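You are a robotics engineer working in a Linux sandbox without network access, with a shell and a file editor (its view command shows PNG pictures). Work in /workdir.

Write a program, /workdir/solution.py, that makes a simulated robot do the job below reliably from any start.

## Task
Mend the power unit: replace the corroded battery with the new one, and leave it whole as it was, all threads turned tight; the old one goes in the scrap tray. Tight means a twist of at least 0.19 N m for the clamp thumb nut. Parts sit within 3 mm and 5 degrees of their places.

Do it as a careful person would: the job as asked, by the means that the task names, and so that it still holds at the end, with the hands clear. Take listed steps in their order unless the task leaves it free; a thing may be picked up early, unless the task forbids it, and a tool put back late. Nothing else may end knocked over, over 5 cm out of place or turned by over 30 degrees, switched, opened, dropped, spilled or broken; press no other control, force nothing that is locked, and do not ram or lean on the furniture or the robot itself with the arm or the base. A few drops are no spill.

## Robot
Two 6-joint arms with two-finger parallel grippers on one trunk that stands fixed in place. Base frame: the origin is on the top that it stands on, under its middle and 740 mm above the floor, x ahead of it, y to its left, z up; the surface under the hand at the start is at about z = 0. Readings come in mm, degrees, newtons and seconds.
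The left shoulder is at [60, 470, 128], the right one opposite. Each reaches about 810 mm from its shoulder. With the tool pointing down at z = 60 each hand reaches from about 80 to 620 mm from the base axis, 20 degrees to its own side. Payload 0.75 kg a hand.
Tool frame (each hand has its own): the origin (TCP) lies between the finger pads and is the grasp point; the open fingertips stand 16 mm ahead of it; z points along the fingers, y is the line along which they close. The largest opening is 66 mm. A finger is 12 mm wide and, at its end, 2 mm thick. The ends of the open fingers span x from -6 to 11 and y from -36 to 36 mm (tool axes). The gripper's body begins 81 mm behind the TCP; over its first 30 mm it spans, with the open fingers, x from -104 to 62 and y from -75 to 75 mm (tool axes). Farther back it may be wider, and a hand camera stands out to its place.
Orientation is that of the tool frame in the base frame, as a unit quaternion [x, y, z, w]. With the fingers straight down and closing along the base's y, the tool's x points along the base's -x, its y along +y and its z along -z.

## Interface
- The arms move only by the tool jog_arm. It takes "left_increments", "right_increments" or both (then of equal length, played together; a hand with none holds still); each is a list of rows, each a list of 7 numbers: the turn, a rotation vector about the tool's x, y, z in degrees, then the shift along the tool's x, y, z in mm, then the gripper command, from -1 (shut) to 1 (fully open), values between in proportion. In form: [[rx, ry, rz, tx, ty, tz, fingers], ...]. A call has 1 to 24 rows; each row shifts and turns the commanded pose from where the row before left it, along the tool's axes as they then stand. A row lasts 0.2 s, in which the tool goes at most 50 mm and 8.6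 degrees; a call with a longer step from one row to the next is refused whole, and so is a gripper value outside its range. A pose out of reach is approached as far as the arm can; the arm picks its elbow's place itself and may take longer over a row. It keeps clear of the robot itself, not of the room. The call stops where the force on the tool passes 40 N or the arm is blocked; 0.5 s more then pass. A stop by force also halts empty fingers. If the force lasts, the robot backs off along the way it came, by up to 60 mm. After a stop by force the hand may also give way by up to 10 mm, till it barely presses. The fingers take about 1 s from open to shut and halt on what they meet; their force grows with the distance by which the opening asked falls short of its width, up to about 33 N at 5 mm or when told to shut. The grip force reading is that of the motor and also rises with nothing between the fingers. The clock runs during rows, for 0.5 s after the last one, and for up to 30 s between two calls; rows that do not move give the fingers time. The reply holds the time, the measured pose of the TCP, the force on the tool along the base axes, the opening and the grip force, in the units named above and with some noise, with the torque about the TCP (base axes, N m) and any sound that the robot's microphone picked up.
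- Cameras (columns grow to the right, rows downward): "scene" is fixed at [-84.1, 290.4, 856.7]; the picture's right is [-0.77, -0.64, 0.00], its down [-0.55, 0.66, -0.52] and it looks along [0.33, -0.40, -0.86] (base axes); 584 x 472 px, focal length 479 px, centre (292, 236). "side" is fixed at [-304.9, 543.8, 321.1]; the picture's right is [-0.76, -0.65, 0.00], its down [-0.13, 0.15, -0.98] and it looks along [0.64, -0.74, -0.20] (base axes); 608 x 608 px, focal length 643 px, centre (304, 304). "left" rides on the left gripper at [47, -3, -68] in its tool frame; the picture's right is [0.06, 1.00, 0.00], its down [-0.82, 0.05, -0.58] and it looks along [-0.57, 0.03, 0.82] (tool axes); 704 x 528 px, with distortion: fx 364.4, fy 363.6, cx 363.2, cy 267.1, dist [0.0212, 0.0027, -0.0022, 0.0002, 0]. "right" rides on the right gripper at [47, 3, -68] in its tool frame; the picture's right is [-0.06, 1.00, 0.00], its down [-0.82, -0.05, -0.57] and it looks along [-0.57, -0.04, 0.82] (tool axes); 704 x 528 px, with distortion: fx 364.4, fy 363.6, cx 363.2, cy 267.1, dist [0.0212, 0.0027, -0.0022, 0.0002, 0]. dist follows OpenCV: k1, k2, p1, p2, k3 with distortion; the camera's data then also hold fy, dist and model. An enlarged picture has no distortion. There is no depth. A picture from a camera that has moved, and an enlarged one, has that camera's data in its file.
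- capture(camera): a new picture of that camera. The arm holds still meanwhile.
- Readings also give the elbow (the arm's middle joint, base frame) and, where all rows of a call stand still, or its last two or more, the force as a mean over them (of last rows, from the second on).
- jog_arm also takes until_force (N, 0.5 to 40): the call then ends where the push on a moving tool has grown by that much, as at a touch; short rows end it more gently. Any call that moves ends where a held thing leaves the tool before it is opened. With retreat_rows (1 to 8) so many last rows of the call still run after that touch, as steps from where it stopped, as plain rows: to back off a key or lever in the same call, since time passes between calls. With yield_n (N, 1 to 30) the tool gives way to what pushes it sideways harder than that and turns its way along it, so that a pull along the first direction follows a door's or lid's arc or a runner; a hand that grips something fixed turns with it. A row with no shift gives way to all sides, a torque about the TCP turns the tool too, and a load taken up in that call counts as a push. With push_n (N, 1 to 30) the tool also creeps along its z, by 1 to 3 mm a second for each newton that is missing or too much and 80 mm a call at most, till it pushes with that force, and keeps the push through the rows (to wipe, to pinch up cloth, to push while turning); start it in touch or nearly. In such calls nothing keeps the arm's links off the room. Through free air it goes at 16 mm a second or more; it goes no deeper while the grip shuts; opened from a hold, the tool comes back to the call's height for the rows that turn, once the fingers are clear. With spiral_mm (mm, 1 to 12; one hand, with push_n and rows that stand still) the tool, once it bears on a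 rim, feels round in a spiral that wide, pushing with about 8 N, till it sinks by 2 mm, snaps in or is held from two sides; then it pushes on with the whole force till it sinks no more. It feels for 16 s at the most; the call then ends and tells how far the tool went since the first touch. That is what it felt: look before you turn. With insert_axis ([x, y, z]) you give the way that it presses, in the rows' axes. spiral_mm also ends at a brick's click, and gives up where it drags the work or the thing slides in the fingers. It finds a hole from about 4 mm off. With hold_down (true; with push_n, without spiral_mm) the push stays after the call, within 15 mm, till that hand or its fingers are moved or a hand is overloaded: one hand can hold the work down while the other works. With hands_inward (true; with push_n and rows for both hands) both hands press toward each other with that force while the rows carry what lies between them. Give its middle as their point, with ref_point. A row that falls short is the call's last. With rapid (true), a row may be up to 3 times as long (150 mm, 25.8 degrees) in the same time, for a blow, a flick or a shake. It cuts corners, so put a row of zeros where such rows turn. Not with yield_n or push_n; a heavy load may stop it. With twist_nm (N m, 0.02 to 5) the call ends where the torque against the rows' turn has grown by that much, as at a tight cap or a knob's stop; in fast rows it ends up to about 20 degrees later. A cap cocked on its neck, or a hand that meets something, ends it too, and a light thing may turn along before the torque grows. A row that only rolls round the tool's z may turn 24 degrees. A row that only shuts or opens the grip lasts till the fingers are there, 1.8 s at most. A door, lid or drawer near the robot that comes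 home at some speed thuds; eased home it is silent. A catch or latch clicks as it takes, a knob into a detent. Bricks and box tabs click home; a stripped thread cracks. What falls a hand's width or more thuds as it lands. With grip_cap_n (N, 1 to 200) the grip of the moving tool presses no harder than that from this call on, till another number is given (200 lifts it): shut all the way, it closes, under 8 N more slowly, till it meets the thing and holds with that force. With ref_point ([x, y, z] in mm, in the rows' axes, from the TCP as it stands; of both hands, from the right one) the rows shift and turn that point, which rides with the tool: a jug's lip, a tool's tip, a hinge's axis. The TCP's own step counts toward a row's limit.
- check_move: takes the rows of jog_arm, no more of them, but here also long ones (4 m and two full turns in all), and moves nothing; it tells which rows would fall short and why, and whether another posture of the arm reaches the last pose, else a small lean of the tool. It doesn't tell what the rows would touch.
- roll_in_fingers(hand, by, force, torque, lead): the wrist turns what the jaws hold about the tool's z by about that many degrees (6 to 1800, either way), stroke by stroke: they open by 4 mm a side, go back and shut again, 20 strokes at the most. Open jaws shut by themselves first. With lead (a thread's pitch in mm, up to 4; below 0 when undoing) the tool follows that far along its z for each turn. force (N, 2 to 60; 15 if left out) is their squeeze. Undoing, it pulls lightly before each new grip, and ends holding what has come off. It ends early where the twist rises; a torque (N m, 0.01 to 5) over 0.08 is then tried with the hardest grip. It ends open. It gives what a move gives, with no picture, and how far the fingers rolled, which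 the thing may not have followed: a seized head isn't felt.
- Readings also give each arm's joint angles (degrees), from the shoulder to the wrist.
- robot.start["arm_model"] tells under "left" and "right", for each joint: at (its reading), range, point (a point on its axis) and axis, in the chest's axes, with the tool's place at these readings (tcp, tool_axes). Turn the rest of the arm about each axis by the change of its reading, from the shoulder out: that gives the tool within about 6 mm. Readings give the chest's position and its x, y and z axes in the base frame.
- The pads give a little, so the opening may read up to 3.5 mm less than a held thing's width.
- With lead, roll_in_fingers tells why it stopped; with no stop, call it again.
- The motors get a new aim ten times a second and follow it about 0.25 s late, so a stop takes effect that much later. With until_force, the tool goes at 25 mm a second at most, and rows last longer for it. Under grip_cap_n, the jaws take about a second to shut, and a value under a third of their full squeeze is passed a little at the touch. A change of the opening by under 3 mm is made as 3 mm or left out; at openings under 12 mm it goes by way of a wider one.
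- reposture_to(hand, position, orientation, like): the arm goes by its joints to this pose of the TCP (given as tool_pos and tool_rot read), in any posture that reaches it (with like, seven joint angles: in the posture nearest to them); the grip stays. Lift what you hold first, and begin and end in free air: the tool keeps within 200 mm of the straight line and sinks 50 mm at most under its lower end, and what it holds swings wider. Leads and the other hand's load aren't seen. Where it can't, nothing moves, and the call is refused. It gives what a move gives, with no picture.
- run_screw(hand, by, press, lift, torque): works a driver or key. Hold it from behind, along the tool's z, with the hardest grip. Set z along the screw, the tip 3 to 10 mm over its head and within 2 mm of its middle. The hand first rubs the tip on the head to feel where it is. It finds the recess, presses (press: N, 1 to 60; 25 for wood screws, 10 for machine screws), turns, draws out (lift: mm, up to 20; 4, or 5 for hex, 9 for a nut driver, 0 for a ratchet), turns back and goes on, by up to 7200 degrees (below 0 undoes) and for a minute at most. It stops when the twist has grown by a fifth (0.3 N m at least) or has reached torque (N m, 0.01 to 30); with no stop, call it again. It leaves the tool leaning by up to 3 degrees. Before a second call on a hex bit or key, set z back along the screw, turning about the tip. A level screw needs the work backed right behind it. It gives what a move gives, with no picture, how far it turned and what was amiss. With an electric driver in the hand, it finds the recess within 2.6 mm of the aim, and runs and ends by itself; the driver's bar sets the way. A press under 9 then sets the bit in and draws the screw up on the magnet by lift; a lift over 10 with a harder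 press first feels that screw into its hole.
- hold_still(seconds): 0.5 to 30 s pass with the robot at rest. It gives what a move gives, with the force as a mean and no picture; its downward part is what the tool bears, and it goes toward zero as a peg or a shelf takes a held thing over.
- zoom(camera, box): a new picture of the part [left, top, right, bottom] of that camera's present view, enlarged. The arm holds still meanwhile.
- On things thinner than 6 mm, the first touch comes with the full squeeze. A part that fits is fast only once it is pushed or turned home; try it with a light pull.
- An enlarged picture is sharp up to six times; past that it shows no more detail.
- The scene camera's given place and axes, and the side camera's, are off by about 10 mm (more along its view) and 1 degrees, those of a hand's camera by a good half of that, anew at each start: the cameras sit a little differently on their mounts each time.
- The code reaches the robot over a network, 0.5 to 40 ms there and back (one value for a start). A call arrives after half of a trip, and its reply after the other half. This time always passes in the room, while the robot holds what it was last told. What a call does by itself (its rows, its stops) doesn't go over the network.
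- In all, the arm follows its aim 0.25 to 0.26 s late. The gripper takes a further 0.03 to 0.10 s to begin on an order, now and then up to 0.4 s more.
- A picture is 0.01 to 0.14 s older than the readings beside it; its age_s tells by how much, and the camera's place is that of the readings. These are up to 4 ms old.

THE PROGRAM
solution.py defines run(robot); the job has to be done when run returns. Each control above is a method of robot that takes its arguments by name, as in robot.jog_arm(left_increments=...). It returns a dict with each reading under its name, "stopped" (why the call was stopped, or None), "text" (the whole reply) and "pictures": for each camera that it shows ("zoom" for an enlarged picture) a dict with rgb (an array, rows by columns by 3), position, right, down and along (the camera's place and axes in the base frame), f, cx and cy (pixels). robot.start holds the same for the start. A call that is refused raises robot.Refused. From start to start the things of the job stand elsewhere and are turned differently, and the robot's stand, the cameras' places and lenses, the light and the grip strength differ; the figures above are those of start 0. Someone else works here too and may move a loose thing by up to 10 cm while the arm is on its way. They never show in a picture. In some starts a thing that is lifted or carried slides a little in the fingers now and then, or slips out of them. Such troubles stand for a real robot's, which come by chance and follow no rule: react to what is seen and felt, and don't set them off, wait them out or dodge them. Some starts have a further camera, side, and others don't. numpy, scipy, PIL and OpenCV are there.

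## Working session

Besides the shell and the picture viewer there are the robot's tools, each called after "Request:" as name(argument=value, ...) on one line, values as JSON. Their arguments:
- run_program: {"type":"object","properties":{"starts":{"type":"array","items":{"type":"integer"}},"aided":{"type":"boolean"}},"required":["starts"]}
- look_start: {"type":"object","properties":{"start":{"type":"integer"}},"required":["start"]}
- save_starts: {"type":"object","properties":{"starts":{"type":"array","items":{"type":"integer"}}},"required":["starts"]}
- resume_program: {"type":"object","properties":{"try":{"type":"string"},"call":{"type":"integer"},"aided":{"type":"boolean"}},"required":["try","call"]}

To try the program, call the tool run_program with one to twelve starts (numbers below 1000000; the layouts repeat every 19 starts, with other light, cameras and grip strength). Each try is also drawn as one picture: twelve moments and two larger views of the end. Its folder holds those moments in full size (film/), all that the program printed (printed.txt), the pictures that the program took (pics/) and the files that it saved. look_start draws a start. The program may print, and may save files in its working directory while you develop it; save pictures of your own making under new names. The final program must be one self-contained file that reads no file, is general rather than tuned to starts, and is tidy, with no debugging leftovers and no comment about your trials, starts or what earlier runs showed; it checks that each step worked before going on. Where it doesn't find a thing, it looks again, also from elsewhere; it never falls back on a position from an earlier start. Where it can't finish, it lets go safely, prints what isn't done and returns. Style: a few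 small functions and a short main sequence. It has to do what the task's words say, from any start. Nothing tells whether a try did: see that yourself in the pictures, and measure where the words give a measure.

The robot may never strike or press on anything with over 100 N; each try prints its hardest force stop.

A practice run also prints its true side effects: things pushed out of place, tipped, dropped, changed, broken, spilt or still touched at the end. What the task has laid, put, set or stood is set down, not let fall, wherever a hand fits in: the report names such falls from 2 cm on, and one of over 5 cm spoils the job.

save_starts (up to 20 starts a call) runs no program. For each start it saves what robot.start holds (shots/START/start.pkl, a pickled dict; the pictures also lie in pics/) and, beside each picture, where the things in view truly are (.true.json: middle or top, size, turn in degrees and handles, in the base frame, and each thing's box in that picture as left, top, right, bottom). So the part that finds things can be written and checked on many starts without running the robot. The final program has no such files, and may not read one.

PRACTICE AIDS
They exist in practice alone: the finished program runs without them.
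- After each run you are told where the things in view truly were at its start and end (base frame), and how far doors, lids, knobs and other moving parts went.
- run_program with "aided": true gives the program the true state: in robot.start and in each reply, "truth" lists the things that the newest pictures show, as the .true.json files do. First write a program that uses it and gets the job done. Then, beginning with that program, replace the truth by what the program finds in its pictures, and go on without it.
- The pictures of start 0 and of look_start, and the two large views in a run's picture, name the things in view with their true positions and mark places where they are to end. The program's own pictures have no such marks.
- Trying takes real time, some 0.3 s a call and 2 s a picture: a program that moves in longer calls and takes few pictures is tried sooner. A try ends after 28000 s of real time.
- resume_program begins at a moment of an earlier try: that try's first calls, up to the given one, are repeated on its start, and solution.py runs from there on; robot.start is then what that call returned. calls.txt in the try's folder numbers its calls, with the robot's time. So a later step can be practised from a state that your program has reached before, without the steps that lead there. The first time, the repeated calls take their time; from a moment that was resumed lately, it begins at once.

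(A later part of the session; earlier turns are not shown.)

View /tmp/a.png

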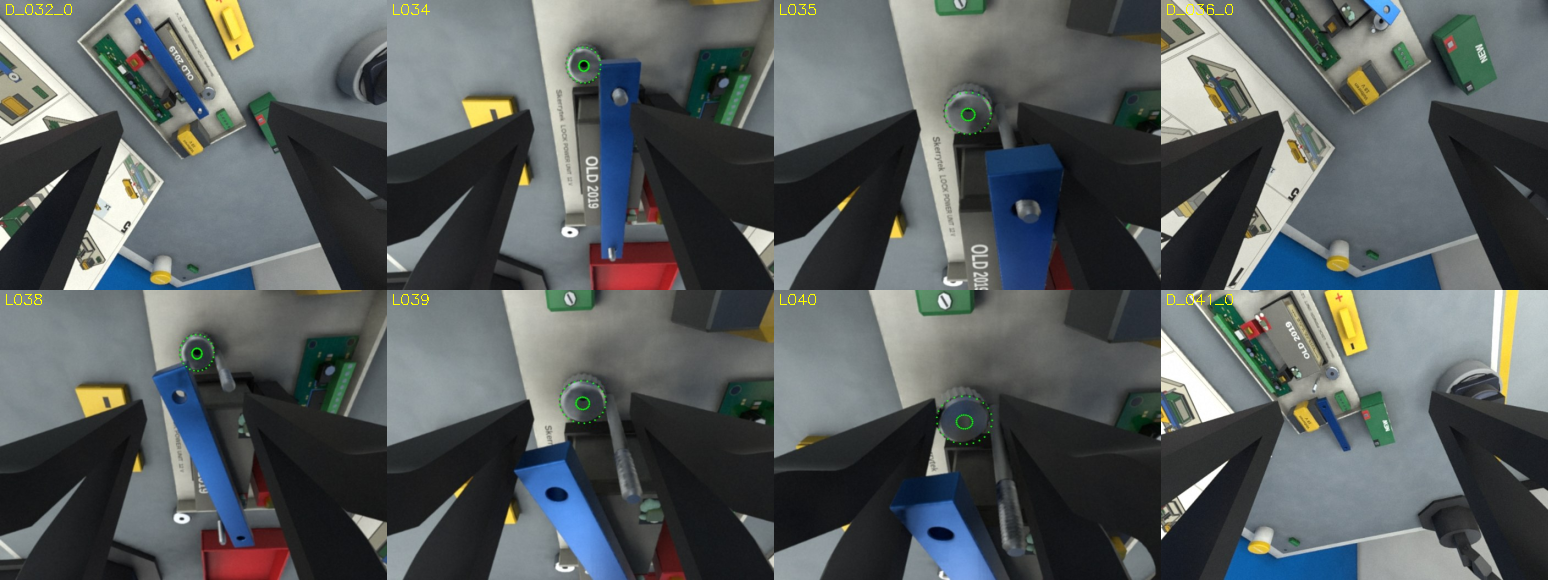

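```bash
cd /workdir; ls; wc -l src/*.py; cat src/a_base.py
```

```text
__pycache__
dev
pics
runs
shots
solution.py
src
src_bak1
src_bak2
src_bak3
src_bak4
src_bak5
src_bak6
st_b0.pkl
st_c0.pkl
st_c1.pkl
st_e0.pkl
st_m0.pkl
st_m1.pkl
st_n0.pkl
st_n1.pkl
st_n2.pkl
st_o0.pkl
start0
tools
  416 src/a_base.py
  257 src/b_arm.py
  508 src/c_job.py
   27 src/t_log.py
   21 src/t_spot.py
   35 src/x1.py
   35 src/x2.py
    9 src/x3.py
   19 src/x4.py
   18 src/x5.py
   10 src/x6.py
   36 src/x7.py
   26 src/x8.py
  142 src/z_hooks.py
 1559 total
"""Replace the battery of the power unit. Lengths are in mm, angles in degrees.

Each hand camera matches solid models of the things to the edges in its picture. A few such
views of the unit calibrate the arms; a fresh view precedes every grasp and every fitting.
"""
from contextlib import suppress

import cv2
import numpy as np
from numpy.linalg import inv, norm
from scipy.optimize import least_squares
from scipy.spatial import ConvexHull
from scipy.spatial.transform import Rotation


class Trouble(Exception):
    """A step did not work out."""


# ---------------------------------------------------------------- geometry

def pose(shift=(0, 0, 0), turn=(0, 0, 0)):
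    T = np.eye(4)
    T[:3, :3] = cv2.Rodrigues(np.radians(np.array(turn, float)))[0]
    T[:3, 3] = shift
    return T


def pose_of(origin, axes):
    return pose(origin, Rotation.from_matrix(np.transpose(axes)).as_rotvec(degrees=True))


def down(point, yaw):
    """The tool at a point, fingers down."""
    return pose(point, (0, 0, yaw)) @ pose(turn=(0, 180, 0))


def raised(T, height):
    return pose((0, 0, height)) @ T


def heading(T):
    return np.degrees(np.arctan2(-T[0, 1], T[1, 1]))


def upright(T, height=0):
    return pose((*T[:2, 3], height), (0, 0, heading(T)))


def gap(A, B):
    """The shift and the turn that take pose A to pose B."""
    turn = Rotation.from_matrix(B[:3, :3] @ A[:3, :3].T).as_rotvec(degrees=True)
    return np.r_[B[:3, 3] - A[:3, 3], turn]


def apply(T, points):
    return np.asarray(points, float) @ T[:3, :3].T + T[:3, 3]


def grid(*axes):
    return np.stack(np.meshgrid(*axes, indexing="ij"), -1).reshape(-1, len(axes)).astype(float)


class Solid:
    """A coloured convex body. One that is not 'matched' only hides others."""

    def __init__(self, corners, colour, matched=True):
        self.corners, self.colour, self.matched = np.array(corners, float), colour, matched
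        hull = ConvexHull(self.corners)
        faces = hull.equations
        self.planes = faces[np.unique(faces.round(5), axis=0, return_index=True)[1]]
        edges = np.array([(i, j, *np.delete(hull.simplices[i], k))
                          for i, near in enumerate(hull.neighbors) for k, j in enumerate(near)
                          if j > i and faces[i, :3] @ faces[j, :3] < 0.99999])
        self.edge_faces, self.edges = faces[edges[:, :2]], self.corners[edges[:, 2:]]

    def heights(self, points):
        return points @ self.planes[:, :3].T + self.planes[:, 3]

    def hit(self, eye, rays):
        slope = rays @ self.planes[:, :3].T
        reach = -self.heights(eye) / np.where(abs(slope) < 1e-9, 1e-9, slope)
        enter = np.where(slope <= -1e-9, reach, 0).max(1)
        leave = np.where(slope > -1e-9, reach, np.inf).min(1)
        return np.where(enter < leave, enter, np.inf)


def box(x, y, z, colour, bevel=0, matched=True):
    corners = grid(x, y, z)
    if bevel:
        inward = np.sign(corners.mean(0) - corners) * bevel
        corners = np.vstack([corners + inward * axes for axes in 1 - np.eye(3)])
    return Solid(corners, colour, matched)


def drum(y, radius, z, colour):
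    angles = np.arange(12) * np.pi / 6
    corners = [(radius * np.cos(a), y + radius * np.sin(a), h) for a in angles for h in z]
    return Solid(corners, colour, matched=False)


def walls(x, y, z, thick, colour):
    return [box((x[0], x[0] + thick), y, z, colour), box((x[1] - thick, x[1]), y, z, colour),
            box(x, (y[0], y[0] + thick), z, colour), box(x, (y[1] - thick, y[1]), z, colour)]


def wire(bodies):
    """Points along all edges of the bodies."""
    return np.vstack([apply(T, np.linspace(a, b, int(norm(b - a) / 8) + 2))
                      for solids, T in bodies for solid in solids for a, b in solid.edges])


def clearance(bodies, points):
    return min(solid.heights(apply(inv(T), points)).max(1).min()
               for solids, T in bodies for solid in solids)


def cast(bodies, eye, rays):
    """How far each ray goes till it meets one of the bodies, and the colour there."""
    depth, colour = np.full(len(rays), np.inf), np.tile(np.array(TABLE, float), (len(rays), 1))
    for solids, T in bodies:
        own_eye, own_rays = apply(inv(T), eye), rays @ T[:3, :3]
        for solid in solids:
            reach = solid.hit(own_eye, own_rays)
            colour[reach < depth] = solid.colour
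            depth = np.minimum(reach, depth)
    return depth, colour


# ---------------------------------------------------------------- the things

TABLE, CREAM, BLACK, DARK = (120, 122, 120), (205, 195, 170), (40, 38, 36), (58, 56, 54)
GREY, STEEL, RED, BLUE = (130, 122, 107), (150, 150, 150), (160, 35, 30), (30, 80, 160)
YELLOW, GREEN, BOARD, LIME = (220, 165, 30), (38, 100, 55), (18, 72, 42), (60, 140, 70)
STUDS = (-68, 68)

UNIT = [box((-47, 103), (-100, 160), (0, 6.3), CREAM),
        *walls((-47, 103), (-100, 160), (0, 22.7), 2.8, CREAM)[1:],
        *walls((-26.15, 26.15), (-53.15, 53.15), (6.3, 18.1), 3.8, BLACK),
        box((63.9, 98.3), (-84.7, 75.1), (6.3, 9.7), BOARD),
        box((91, 98.5), (-67, 62), (9.7, 20), LIME, matched=False),
        box((-26, -7.6), (112.2, 148), (6.3, 20), LIME),
        box((27.2, 88.5), (104.7, 149.9), (6.3, 39.4), DARK),
        box((43, 72.9), (100.3, 154), (6.3, 45.2), YELLOW, bevel=4.8),
        box((30.3, 47.7), (27.1, 44.7), (6.3, 58.4), BLACK),
        box((30.3, 47.7), (-44.7, -27.1), (6.3, 58.4), RED),
        *[box((35, 43), (y - 4, y + 4), (58.4, 64.8), YELLOW, matched=False) for y in (-36, 36)],
        *[drum(y, 3, (6.3, 77), STEEL) for y in STUDS]]
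TRAY = [box((-60, 60), (-85, 85), (0, 4), RED), *walls((-60, 60), (-85, 85), (0, 30), 3, RED)]
CONNECTOR = [box((-18.6, 18.6), (-45.8, 45.8), (0, 10), YELLOW),
             box((-7, 7), (-20, 20), (10, 26), YELLOW),
             box((-1, 4), (-36, -30), (10, 10.1), RED, matched=False),
             box((3, 6), (31, 39), (10, 10.1), BLACK, matched=False)]
BAR = [box((-8.85, 8.85), (-81.85, 81.85), (0, 10), BLUE)]
BAR_ON_EDGE = [box((-5, 5), (-81.85, 81.85), (0, 17.7), BLUE)]
NUT = [drum(0, 12, (0, 12), STEEL)]
ARM_BASE = [drum(0, 112, (0, 90), DARK)]


def battery(colour, clean):
    return [box((-21.35, 21.35), (-48.35, 48.35), (0, 52), colour),
            box((10, 21), (-45, -27), (52, 52.2), RED, matched=clean),
            box((10, 21), (27, 45), (52, 52.2), BLACK, matched=clean),
            *[box((12, 19), (y - 3.5, y + 3.5), (52, 55), STEEL, matched=False) for y in (-36, 36)]]


def gripper(opening):
    """The fingers, their carriers and the camera, in the tool frame."""
    solids = [box((30, 70), (-25, 25), (-100, -58), BLACK, matched=False)]
    for side in (1, -1):
        def section(x, y, z):
            return grid(x, side * (opening / 2 + np.array(y)), [z])
        tip, knuckle = section((-2, 8), (0, 1.6), 16), section((-14.6, 18), (3, 16.8), -24)
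        root = [*section((-15, 20), (2, 30), -24), *section((-25, 36), (3, 45), -55)]
        solids += [Solid([*tip, *knuckle], BLACK), Solid(root, BLACK, matched=False)]
    return solids


class Thing:
    """Its frame stands on the middle of its foot, with y along its length."""

    def __init__(self, name, solids, grip=0, width=0, seat=(0, 0, 0), entry=0, on_edge=()):
        self.name, self.solids = name, solids
        self.shapes = [(solids, width), *on_edge]
        self.grip = grip            # height of the TCP when it is held
        self.width = width          # across the fingers
        self.seat = pose(seat)      # its place in the unit
        self.entry = entry          # height over the seat at which it first meets the unit
        self.carrier, self.place, self.lost = None, None, False

    @property
    def pose(self):
        return self.carrier.pose @ self.place if self.carrier else self.place

    @property
    def on_edge(self):
        return self.solids is not self.shapes[0][0]

    @property
    def corners(self):
        return apply(self.pose, self.solids[0].corners)

    def put(self, T, carrier=None):
        """Note where it is, and whether the unit or an arm carries it."""
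        self.carrier, self.place = carrier, inv(carrier.pose) @ T if carrier else T


# ---------------------------------------------------------------- seeing

def camera_pose(data):
    return pose_of(data["position"], [data["right"], data["down"], data["along"]])


class Picture:
    """A camera's picture; 'fingers' are the bodies that always stand in its way."""

    def __init__(self, data, place=None, fingers=()):
        self.image = cv2.GaussianBlur(data["rgb"].astype(np.float32), (0, 0), 0.7)
        self.place, self.fingers = camera_pose(data) if place is None else place, list(fingers)
        self.focal = np.array([data["f"], data.get("fy", data["f"])])
        self.centre = np.array([data["cx"], data["cy"]]) - 0.5
        self.dist = np.array(data.get("dist", np.zeros(5)), float)

    def pixels(self, T, points):
        seen = apply(inv(self.place) @ T, points)
        xy = seen[..., :2] / np.maximum(seen[..., 2:], 1e-3)
        r2 = np.minimum((xy * xy).sum(-1, keepdims=True), 4)
        k1, k2, p1, p2, _ = self.dist
        scale = 1 + k1 * r2 + k2 * r2 * r2 + 2 * (xy @ (p2, p1))[..., None]
        return (xy * scale + r2 * (p2, p1)) * self.focal + self.centre

    def trace(self, bodies, pixels):
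        flat = ((pixels - self.centre) / self.focal).reshape(-1, 1, 2)
        xy = cv2.undistortPoints(flat, np.eye(3), self.dist)[:, 0]
        rays = np.c_[xy, np.ones(len(xy))] @ self.place[:3, :3].T
        return cast([*bodies, *self.fingers], self.place[:3, 3], rays)

    def shows(self, pixels):
        return ((pixels > 4) & (pixels < np.array(self.image.shape[1::-1]) - 5)).all(-1)

    def render(self, bodies):
        """The picture that these bodies would give, and an image that is 1 off the fingers."""
        rows, columns = self.image.shape[:2]
        pixels = grid(np.arange(2, rows, 4), np.arange(2, columns, 4))[:, ::-1]
        layers = np.c_[self.trace(bodies, pixels)[1], np.isinf(self.trace([], pixels)[0])]
        layers = cv2.resize(np.float32(layers.reshape(len(range(2, rows, 4)), -1, 4)), (columns, rows))
        return layers[..., :3], cv2.erode(layers[..., 3], np.ones((9, 9)))


def sample(image, pixels):
    return cv2.remap(image, pixels.astype(np.float32), None, cv2.INTER_LINEAR)


def shades(rgb):
    """Hue and, with less weight, brightness against the table's; other light adds a constant."""
    mix = np.array([[1, -1, 0], [0.5, 0.5, -1], [0.15, 0.15, 0.15]])
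    return np.float32(np.log(np.add(rgb, 12) / np.add(TABLE, 12)) @ mix.T)


def marks(bodies, eye, count, margin=14):
    """Points that the eye sees on a thing and on the table around it, with their colours."""
    corners = np.vstack([apply(T, solid.corners) for solids, T in bodies for solid in solids])
    shadow = (eye + (corners - eye) * eye[2] / np.maximum(eye[2] - corners[:, 2:], 50))[:, :2]
    low, size = shadow.min(0) - margin, np.ptp(shadow, axis=0) + 2 * margin
    counts = np.ceil(size * np.sqrt(count / size.prod()))
    rays = grid(*[a + s * (np.arange(n) + 0.5) / n for a, s, n in zip(low, size, counts)], [0]) - eye
    depth, colour = cast(bodies, eye, rays)
    return eye + np.minimum(depth, 1)[:, None] * rays, colour


def spot(picture, bodies, others, middle, span):
    """A thing's rough pose on the table, within a span around a point, and how well it fits."""
    image, (known, clear) = shades(picture.image), picture.render(others)
    image -= np.median(image[(clear > 0.95) & (norm(image[..., :2], axis=-1) < 0.4)], axis=0)
    image, known = (cv2.GaussianBlur(layer, (0, 0), 1.5) for layer in (image, shades(known)))
    known *= (norm(image - known, axis=-1) < norm(image, axis=-1))[..., None]
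    best, news = pose((*middle, 0)), np.dstack([image - known, clear])
    for turns, reach, step, count in ((range(0, 360, 30), span, 14, 70),
                                      (range(0, 360, 15), (42, 42), 7, 200),
                                      (range(-12, 13, 3), (9, 9), 3, 700)):
        shifts, results = grid(*[np.arange(-r, r + 1, step) for r in reach], [0]), []
        for T in (best @ pose(turn=(0, 0, yaw)) for yaw in turns):
            points, colours = marks(bodies, apply(inv(T), picture.place[:3, 3]), count)
            pixels = picture.pixels(pose(), apply(T, points) + shifts[:, None])
            on, found = (colours != TABLE).any(1), sample(news, pixels)
            colours[~on] = bodies[0][0][0].colour       # counts against the pose where it shows
            a, b, shown = found[..., :3], shades(colours) - sample(known, pixels), found[..., 3] > 0.95
            alike = (2 * (a * b).sum(-1) / ((a * a + b * b).sum(-1) + 1e-3)).clip(0) * shown
            score = (alike @ on / np.maximum(shown[:, on].sum(1), 0.8 * on.sum())
                     - 0.5 * alike[:, ~on].mean(1))
            results.append((score.max(), pose(shifts[score.argmax()]) @ T))
        score, best = max(results, key=lambda result: result[0])
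    return best, score


def redness(pictures, solids, T):
    """How red the pictures are where a thing in this pose has its plus mark."""
    points = [grid(*np.linspace(solid.corners.min(0) - (2, 2, 0), solid.corners.max(0) + (2, 2, 0), 7).T)
              for solid in solids if solid.colour == RED]
    return sum(np.percentile(shades(sample(picture.image, picture.pixels(T, points)))[..., 0], 90)
               for picture in pictures if points)


def outline(picture, bodies, T, others, spacing):
    """Points on the visible outlines: in the model, in the picture, the normals, the colour steps."""
    eye, rows = apply(inv(T), picture.place[:3, 3]), []
    for solid in (solid for solid in bodies[0][0] if solid.matched):
        facing = solid.edge_faces @ (*eye, 1) > 0
        for a, b in solid.edges[facing[:, 0] != facing[:, 1]]:
            count = round(norm(b - a) * picture.focal[0] / norm((a + b) / 2 - eye) / spacing) or 1
            rows += [(a + (b - a) * (k + 0.5) / count, b - a, solid.corners.mean(0), solid.colour)
                     for k in range(count)]
    points, along, inside, colour = np.transpose(rows, (1, 0, 2))
    pixels = picture.pixels(T, points)
    normal = (picture.pixels(T, points + 0.001 * along) - pixels)[:, ::-1] * (1, -1)
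    inward = picture.pixels(T, points + 0.01 * (inside - points)) - pixels
    normal *= (-np.sign((inward * normal).sum(1)) / (norm(normal, axis=1) + 1e-12))[:, None]
    depth = apply(inv(picture.place) @ T, points)[:, 2]
    scene = [(solids, T @ place) for solids, place in bodies] + others
    (behind, beside), (before, own) = (picture.trace(scene, pixels + s * normal) for s in (1.5, -1.5))
    step = colour - beside
    keep = (picture.shows(pixels) & (own == colour).all(1) & (behind > depth - 3)
            & (abs(before - depth) < 25) & step.any(1))
    return points[keep], pixels[keep], normal[keep], step[keep]


def nudged(T, change, pivot):
    return T @ pose((0, 0, pivot)) @ pose(change[:3], change[3:]) @ pose((0, 0, -pivot))


def outlines(pictures, bodies, T, others, spacing, pivot):
    """The outlines in pictures stacked one under the other, and how they move with the pose."""
    found = []
    for number, picture in enumerate(pictures):
        points, pixels, normal, step = outline(picture, bodies, T, others, spacing)
        rates = [picture.pixels(nudged(T, e / 100, pivot), points) - pixels for e in np.eye(6)]
        found.append((pixels + (0, number * len(picture.image)), normal, step, np.stack(rates, 1) * 100))
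    pixels, normal, step, rates = map(np.concatenate, zip(*found))
    if len(pixels) < 25:
        raise Trouble("too little of the thing is in view")
    return pixels, normal, step, rates.swapaxes(0, 1)


def search_edges(image, pixels, normal, step, rates):
    """Try many changes of pose, from coarse to fine, for the one that lays an outline on edges."""
    ways, effect, parts = np.linalg.svd((rates * normal).sum(-1) / np.sqrt(len(pixels)), False)
    weight = effect ** 2 / (effect ** 2 + 0.3) @ parts ** 2     # favours the few points that fix a way
    weight = (weight / weight.sum() + 1 / len(weight)) / 2
    size = norm(step, axis=1, keepdims=True)
    step = (step / size / (size + 30)).astype(np.float32)
    rng = np.random.default_rng(0)
    tries, blur = rng.normal(0, 1.3, (3000, 6)), max(effect[0] / 3, 2)
    while True:
        soft, at = cv2.GaussianBlur(image, (0, 0), 0.6 * blur), np.tensordot(tries, rates, 1)
        inner, outer = (np.clip(pixels + at + s * normal, 0, np.array(image.shape[1::-1]) - 1)
                        for s in (-blur, blur))
        rise = np.einsum("tpc,pc->tp", sample(soft, inner) - sample(soft, outer), step)
        tries = tries[np.argsort(0.0015 * (tries ** 2).sum(1) - np.tanh(2 * rise) @ weight)[:60]]
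        if blur <= 1.5:
            return tries[0]
        spread = rng.normal(size=(1500, 6)) * np.minimum(0.5 * blur / (effect + 1e-6), 1)
        tries, blur = np.vstack([tries, rng.choice(tries, 1500) + spread @ ways.T]), 0.72 * blur


def nearest_edges(image, pixels, normal, step, reach):
    """How far along each normal the expected colour step lies, and whether there is one."""
    offsets = np.arange(-reach - 2, reach + 3)
    profile = sample(image, pixels[:, None] + offsets[:, None] * normal[:, None])
    rise = np.einsum("poc,pc->po", profile[:, :-2] - profile[:, 2:], step / norm(step, axis=1)[:, None])
    before, here, after, offsets = rise[:, :-2], rise[:, 1:-1], rise[:, 2:], offsets[2:-2]
    merit = (here >= before) * (here >= after) * (here > 5) * np.sqrt(abs(here))
    best = np.arange(len(pixels)), (merit * np.exp(-0.5 * (offsets / reach) ** 2)).argmax(1)
    fraction = 0.5 * (before - after) / np.minimum(before - 2 * here + after, -1e-6)
    return offsets[best[1]] + np.clip(fraction[best], -0.5, 0.5), merit[best] > 0


def fit_edges(pictures, bodies, guess, others, doubt, pivot):
    """The pose that lays the outline on the pictures' edges, and the share of it that fits."""
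    image, doubt = np.vstack([picture.image for picture in pictures]), np.array(doubt, float)
    *line, rates = outlines(pictures, bodies, guess, others, 7, pivot)
    T = nudged(guess, doubt * search_edges(image, *line, rates * doubt[:, None, None]), pivot)
    for reach in (5, 4, 3, 2):
        pixels, normal, step, rates = outlines(pictures, bodies, T, others, 5, pivot)
        miss, found = nearest_edges(image, pixels, normal, step, reach)
        rates, change = (rates * normal).sum(-1), np.zeros(6)
        moved = gap(pose(), pose((0, 0, -pivot)) @ inv(guess) @ T @ pose((0, 0, pivot)))
        for scale in reach / np.array([2, 3, 4, 5, 5]):
            weight = 0.6 * found / (1 + ((miss - change @ rates) / scale) ** 2) ** 2
            change = np.linalg.solve(rates * weight @ rates.T + np.diag(doubt ** -2),
                                     rates @ (weight * miss) - moved / doubt ** 2)
        T = nudged(T, change, pivot)
    return T, np.mean(found & (abs(miss - change @ rates) < 1))


def fit_rings(picture, guess, others, span, scale=4):
    """A nut's pose from the circles of its hole and its rim, and how clearly they show."""
    def plane(half):
        steps = np.arange(-half * scale, half * scale + 1) / scale
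        return grid(steps, steps, [12]).reshape(len(steps), len(steps), 3)

    points, ring = plane(span + 13), plane(13) @ (1, 1j, 0)
    pixels = picture.pixels(guess, points)
    image = cv2.GaussianBlur(np.log(sample(picture.image, pixels).mean(-1) + 20), (0, 0), 1)
    slope = (np.gradient(image, axis=0) + 1j * np.gradient(image, axis=1)) * scale
    known, clear = picture.render(others)
    slope *= sample(clear * (known != STEEL).any(-1), pixels) > 0.95
    lines = slope ** 2 / (abs(slope) ** 2 + 0.05 ** 2)
    score = 1
    for field, order, radius, width in ((lines, 2, 3.3, 0.4), (lines, 2, 11, 0.7)):
        band = np.exp(-0.5 * ((abs(ring) - radius) / width) ** 2)
        kernel = band / band.sum() * np.exp(1j * order * np.angle(ring))
        match = sum(cv2.matchTemplate(part(field).astype(np.float32), part(kernel).astype(np.float32),
                                      cv2.TM_CCORR) for part in (np.real, np.imag))
        score = score * np.sqrt(np.maximum(match, 0))
    best = np.array(np.unravel_index(score.argmax(), score.shape)) / scale - span
    return guess @ pose((*best, 0)), score.max()
```

```bash
cd /workdir; cat src/b_arm.py
```

```text
# ---------------------------------------------------------------- the arms

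JOINTS = [0, 1, 3, 4, 5, 6]                             # the model's third joint is fixed
LAG = np.array([0.2, 0.9, 0.45, 0.1, 0.2, 0.2])         # friction leaves each joint about this far behind
FINE = np.array([0.04, 0.1, 0.06, 0.08, 0.08, 0.2])     # smaller steps are not worth making
SHOULDER = np.eye(6)[1]
WRIST, STRETCH, REACH = 200, 590, 568                   # wrist to TCP; shoulder to wrist; to work
OVER_ALL = 95                                           # clears everything on the unit


class Arm:
    """Poses are true ones: the joint readings 'q' with the calibrated 'offset' added."""

    def __init__(self, robot, name):
        self.robot, self.name = robot, name
        model, chest = robot.start["arm_model"][name], np.array(robot.start["chest position"])
        self.points, self.axes, self.zero, self.limits = (
            np.array(model[key])[JOINTS] for key in ("point", "axis", "at", "range"))
        self.points += chest
        self.shoulder, self.home = self.points[1], pose_of(chest + model["tcp"], model["tool_axes"])
        self.sense = np.sign(self.axes[5] @ self.home[:3, 2])
        self.offset, self.opening, self.held, self.views = np.zeros(6), 66, None, []
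        self.read(robot.start)
        self.aim, self.sag, self.lag, self.went = self.q, np.zeros(6), LAG, np.zeros(6)
        self.mount = self.rough_mount = inv(self.pose) @ camera_pose(robot.start["pictures"][name])

    def chain(self, q):
        """The tool's pose at these joint angles, and its rates of change with them."""
        T, axes, points = pose(), [], []
        for point, axis, angle in zip(self.points, self.axes, q - self.zero):
            axes.append(T[:3, :3] @ axis)
            points.append(apply(T, point))
            turn = pose(turn=axis * angle)
            turn[:3, 3] = point - apply(turn, point)
            T = T @ turn
        T = T @ self.home
        return T, np.hstack([np.radians(np.cross(axes, T[:3, 3] - points)), axes]).T

    def solve(self, goal, q):
        for _ in range(40):
            T, rates = self.chain(q)
            step = np.linalg.lstsq(rates, gap(T, goal), rcond=None)[0]
            q = q + step / max(1, abs(step).max() / 15)
            if abs(step).max() < 0.01:
                break
        return (q + 180) % 360 - 180

    def joints_for(self, goal):
        """The readings at a pose; the tool leans outward if it can't get there otherwise."""
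        outward = goal[:3, 3] - self.shoulder
        lean, T = pose(turn=np.cross(outward, (0, 0, 1)) / norm(outward[:2])), goal.copy()
        for _ in range(60):
            if norm(outward - WRIST * T[:3, 2]) > STRETCH:
                T[:3, :3] = lean[:3, :3] @ T[:3, :3]
        q = self.solve(T, self.q + self.offset) - self.offset
        return np.clip(q, self.limits[:, 0] + 2, self.limits[:, 1] - 2)

    def distance(self, T):
        return norm(T[:2, 3] - self.shoulder[:2])

    @property
    def pose(self):
        return self.chain(self.q + self.offset)[0]

    @property
    def loaded(self):
        return self.held and self.held.width > 40

    def read(self, reply):
        pos, rot, angles, self.width, self.force, self.torque = (reply[f"{self.name}_{key}"] for key in (
            "tool_pos", "tool_rot", "joint angles", "gripper_width", "ft_force", "torque"))
        self.q = self.solve(pose_of(pos, Rotation.from_quat(rot).as_matrix().T), np.array(angles)[JOINTS])
        return reply

    def picture(self):
        data = self.robot.capture(camera=self.name)["pictures"][self.name]
        return Picture(data, self.pose @ self.mount, [(gripper(self.width)[1:], self.pose)])

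    def jog(self, aims, wait=0):
        """Lead the joints' aim through these angles, then wait for so many rows."""
        at, rows = self.chain(self.aim)[0], []
        pace = 1.3 if self.loaded else 2.8      # a hurried shoulder stalls
        for aim in aims:
            goal, lift = self.chain(aim)[0], self.aim[1] - aim[1]
            step, self.aim = gap(pose(), inv(at) @ goal), aim
            for left in range(int(max(norm(step[:3]) / 45, norm(step[3:]) / 8, lift / pace)) + 1, 0, -1):
                step = gap(pose(), inv(at) @ goal) / left
                rows.append([*step[3:].round(3).tolist(), *step[:3].round(2).tolist()])
                at = at @ pose(rows[-1][3:], rows[-1][:3])
        return self.play(rows + [[0] * 6] * wait)

    def play(self, rows, **options):
        rows, heard = [[*row, float(self.opening / 33 - 1)] for row in rows], ""
        for first in range(0, len(rows), 24):
            call = {self.name + "_increments": rows[first:first + 24], **options}
            reply = self.read(self.robot.jog_arm(**call))
            heard += reply["text"]
            if self.held and self.width < self.held.width - 6:
                self.release().lost = True
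                reply["stopped"] = "the part has slipped out of the fingers"
            if reply["stopped"]:
                self.aim = self.q
                raise Trouble(reply["stopped"])
        return heard

    def ease(self):
        """Aim where the joints are, so that they neither push nor creep on."""
        self.jog([self.q - self.sag])

    def move(self, goal, step=30, touching=False):
        """Go in a straight line, each joint aimed ahead by as much as friction holds it back."""
        start, way = self.pose[:3, 3], self.joints_for(goal) - self.q
        count, path = int(max(norm(goal[:3, 3] - start) / step, abs(way).max() / 7)) + 1, [self.q]
        for part in np.arange(1, count + 1) / count:
            T = self.chain(self.q + self.offset + part * way)[0]
            T[:3, 3] = start + part * (goal[:3, 3] - start)
            path.append(self.joints_for(T))
        going = np.sign(np.diff(path, axis=0)) * (abs(way) > FINE)
        heard = self.jog(path[1:] - self.sag + going * self.lag, wait=1 if touching else 3)
        if not touching:
            self.learn(going[-1], self.q - path[-1])
        return heard

    def learn(self, going, miss):
        """Put a miss down to sag or, in a joint that has turned back, to friction as well."""
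        turned = going * self.went < 0
        self.sag = np.clip(self.sag + miss * abs(going) * np.where(turned, 0.5, 0.8), -2.5, 2.5)
        self.lag = np.clip(self.lag - 0.2 * miss * going * turned, LAG / 3, LAG * 2)
        self.went = np.where(going, going, self.went)

    def settle(self, goal, within=0.5):
        """Move and correct, till the tool is within so many mm sideways and as many degrees."""
        for _ in range(12):
            if norm(gap(self.pose, goal) * (1, 1, 0.4, 0.7, 0.7, 0.7)) < within:
                break
            self.move(goal, step=10)
            if self.force[2] > 14:
                raise Trouble("something is in the tool's way")
        self.ease()

    def hover(self, goal, height):
        """The pose above a goal from which the shoulder alone leads down to it."""
        return self.chain(self.joints_for(goal) + self.offset - SHOULDER * np.degrees(height / self.distance(goal)))[0]

    def dip(self, depth):
        """Sink by the shoulder alone, which keeps the tool best on its line; whether it touched."""
        level, angle = self.pose[2, 3] - depth, np.degrees(depth / self.distance(self.pose))
        self.jog([self.aim + SHOULDER * (self.lag + angle * part) for part in (0.5, 1)], wait=3)
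        return self.pose[2, 3] > level + 2

    def feel_around(self):
        """Press down and search in a spiral for the way in."""
        self.ease()
        with suppress(Trouble):
            self.play([[0] * 6] * 3, push_n=8, spiral_mm=3)
        with suppress(Trouble):         # only a stop tells where the search has left the aim
            self.play([[0, 0, 0, 0, 0, 1.5]] * 12, until_force=2)

    def travel(self, goal):
        """Go up, across and down, so that the fingers and what they hold clear the unit."""
        level = OVER_ALL + (self.pose[2, 3] - self.held.corners[:, 2].min() if self.held else 16)
        if norm(gap(self.pose, goal)[[0, 1, 5]]) > 15:
            if self.pose[2, 3] < level - 5:
                self.rise(level - self.pose[2, 3], step=20)
            if self.loaded and self.distance(self.pose) > 500:      # a bent wrist eases the shoulder
                self.jog([np.r_[self.joints_for(goal)[0], self.aim[1:] + (0, 0, 0, 25, 0)]], wait=1)
            if goal[2, 3] < level:
                self.move(raised(goal, level - goal[2, 3]))
        self.move(goal, step=20 if goal[2, 3] < level else 30)

    def lower(self, goal, force):
        """Sink toward a pose and on past it, till something pushes back this hard or snaps in."""
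        going = np.sign(self.joints_for(raised(goal, -5)) - self.joints_for(goal))
        for height in np.arange(self.pose[2, 3] - goal[2, 3] - 1, -12 - force, -2):
            heard = self.jog([self.joints_for(raised(goal, height)) - self.sag + going * self.lag])
            if self.force[2] > force or "snap" in heard:
                return heard
        raise Trouble("nothing was felt under the tool")

    def twist(self, angle, **options):
        """Roll the wrist alone to this angle, counted clockwise from its middle."""
        turn = angle - self.sense * self.aim[5]
        count = int(abs(turn) / 22) + 1
        step = round(float(turn) / count, 2)
        self.aim = self.aim + (0, 0, 0, 0, 0, self.sense * step * count)
        self.play([[0, 0, step, 0, 0, 0]] * count, **options)

    def gives(self):
        """Whether what the fingers hold follows a light pull."""
        self.ease()
        level, aim = self.pose[2, 3] + 1.5, self.aim
        for angle in np.arange(0.5, 3, 0.25):
            self.jog([aim - SHOULDER * angle], wait=1)
            if self.pose[2, 3] > level:
                return True
            if self.force[2] < -8:
                break
        self.ease()
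        return False

    def open(self, opening):
        self.opening = min(opening, 66)
        self.play([[0] * 6] * 3)

    def grip(self, thing):
        self.open(0)
        if abs(self.width - thing.width) > 4:
            thing.lost = not thing.carrier
            raise Trouble(f"the fingers missed the {thing.name}")

    def hold(self, thing, grasp):
        thing.carrier, thing.place, self.held = self, inv(grasp), thing

    def release(self):
        thing, self.held = self.held, None
        thing.put(thing.pose)
        return thing

    def rise(self, height, step=8):
        self.move(raised(self.pose, height), step)

    def rest(self):
        goal = down((260, self.shoulder[1], 250), 0)
        if norm(gap(self.pose, goal)) > 40:
            self.travel(goal)


def calibrate(arms, unit):
    """Find the joint offsets and camera mounts under which all views agree on the unit's pose."""
    def misfit(x):
        unit.put(pose((*x[:2], 0), (0, 0, x[2])))
        errors = []
        for arm, own in zip(arms, x[3:].reshape(-1, 12)):
            arm.offset, arm.mount = own[:6], pose(own[6:9], own[9:]) @ arm.rough_mount
            errors += [own / (4, 2, 2, 4, 4, 4, 1, 0.5, 1, 0.7, 0.7, 0.3)]
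            errors += [gap(arm.chain(q + arm.offset)[0] @ arm.mount @ seen, unit.pose)
                       / (0.7, 0.7, 0.7, 0.25, 0.25, 0.25) for q, seen in arm.views]
        return np.concatenate(errors)

    start = np.r_[gap(pose(), unit.pose)[[0, 1, 5]], np.zeros(12 * len(arms))]
    plain = least_squares(misfit, start, max_nfev=15).x
    misfit(least_squares(misfit, plain, loss="soft_l1", max_nfev=15).x)


def mount_camera(arm):
    """Find where the hand's camera sits, from the outline of the fingers over the bare table."""
    fingers, inward = [(gripper(arm.width)[1:], pose())], -np.sign(arm.shoulder[1])
    for yaw in (30, 0, 60, -30):
        arm.travel(down((260, arm.shoulder[1], 160), inward * yaw))
        picture = Picture(arm.robot.capture(camera=arm.name)["pictures"][arm.name], arm.mount)
        tool, share = fit_edges([picture], fingers, pose(), [], (6, 4, 7, 0.4, 0.4, 0.4), 0)
        if share > 0.55:
            arm.mount = arm.rough_mount = inv(tool) @ arm.mount
            return
    raise Trouble(f"the {arm.name} camera does not show the fingers clearly")
```

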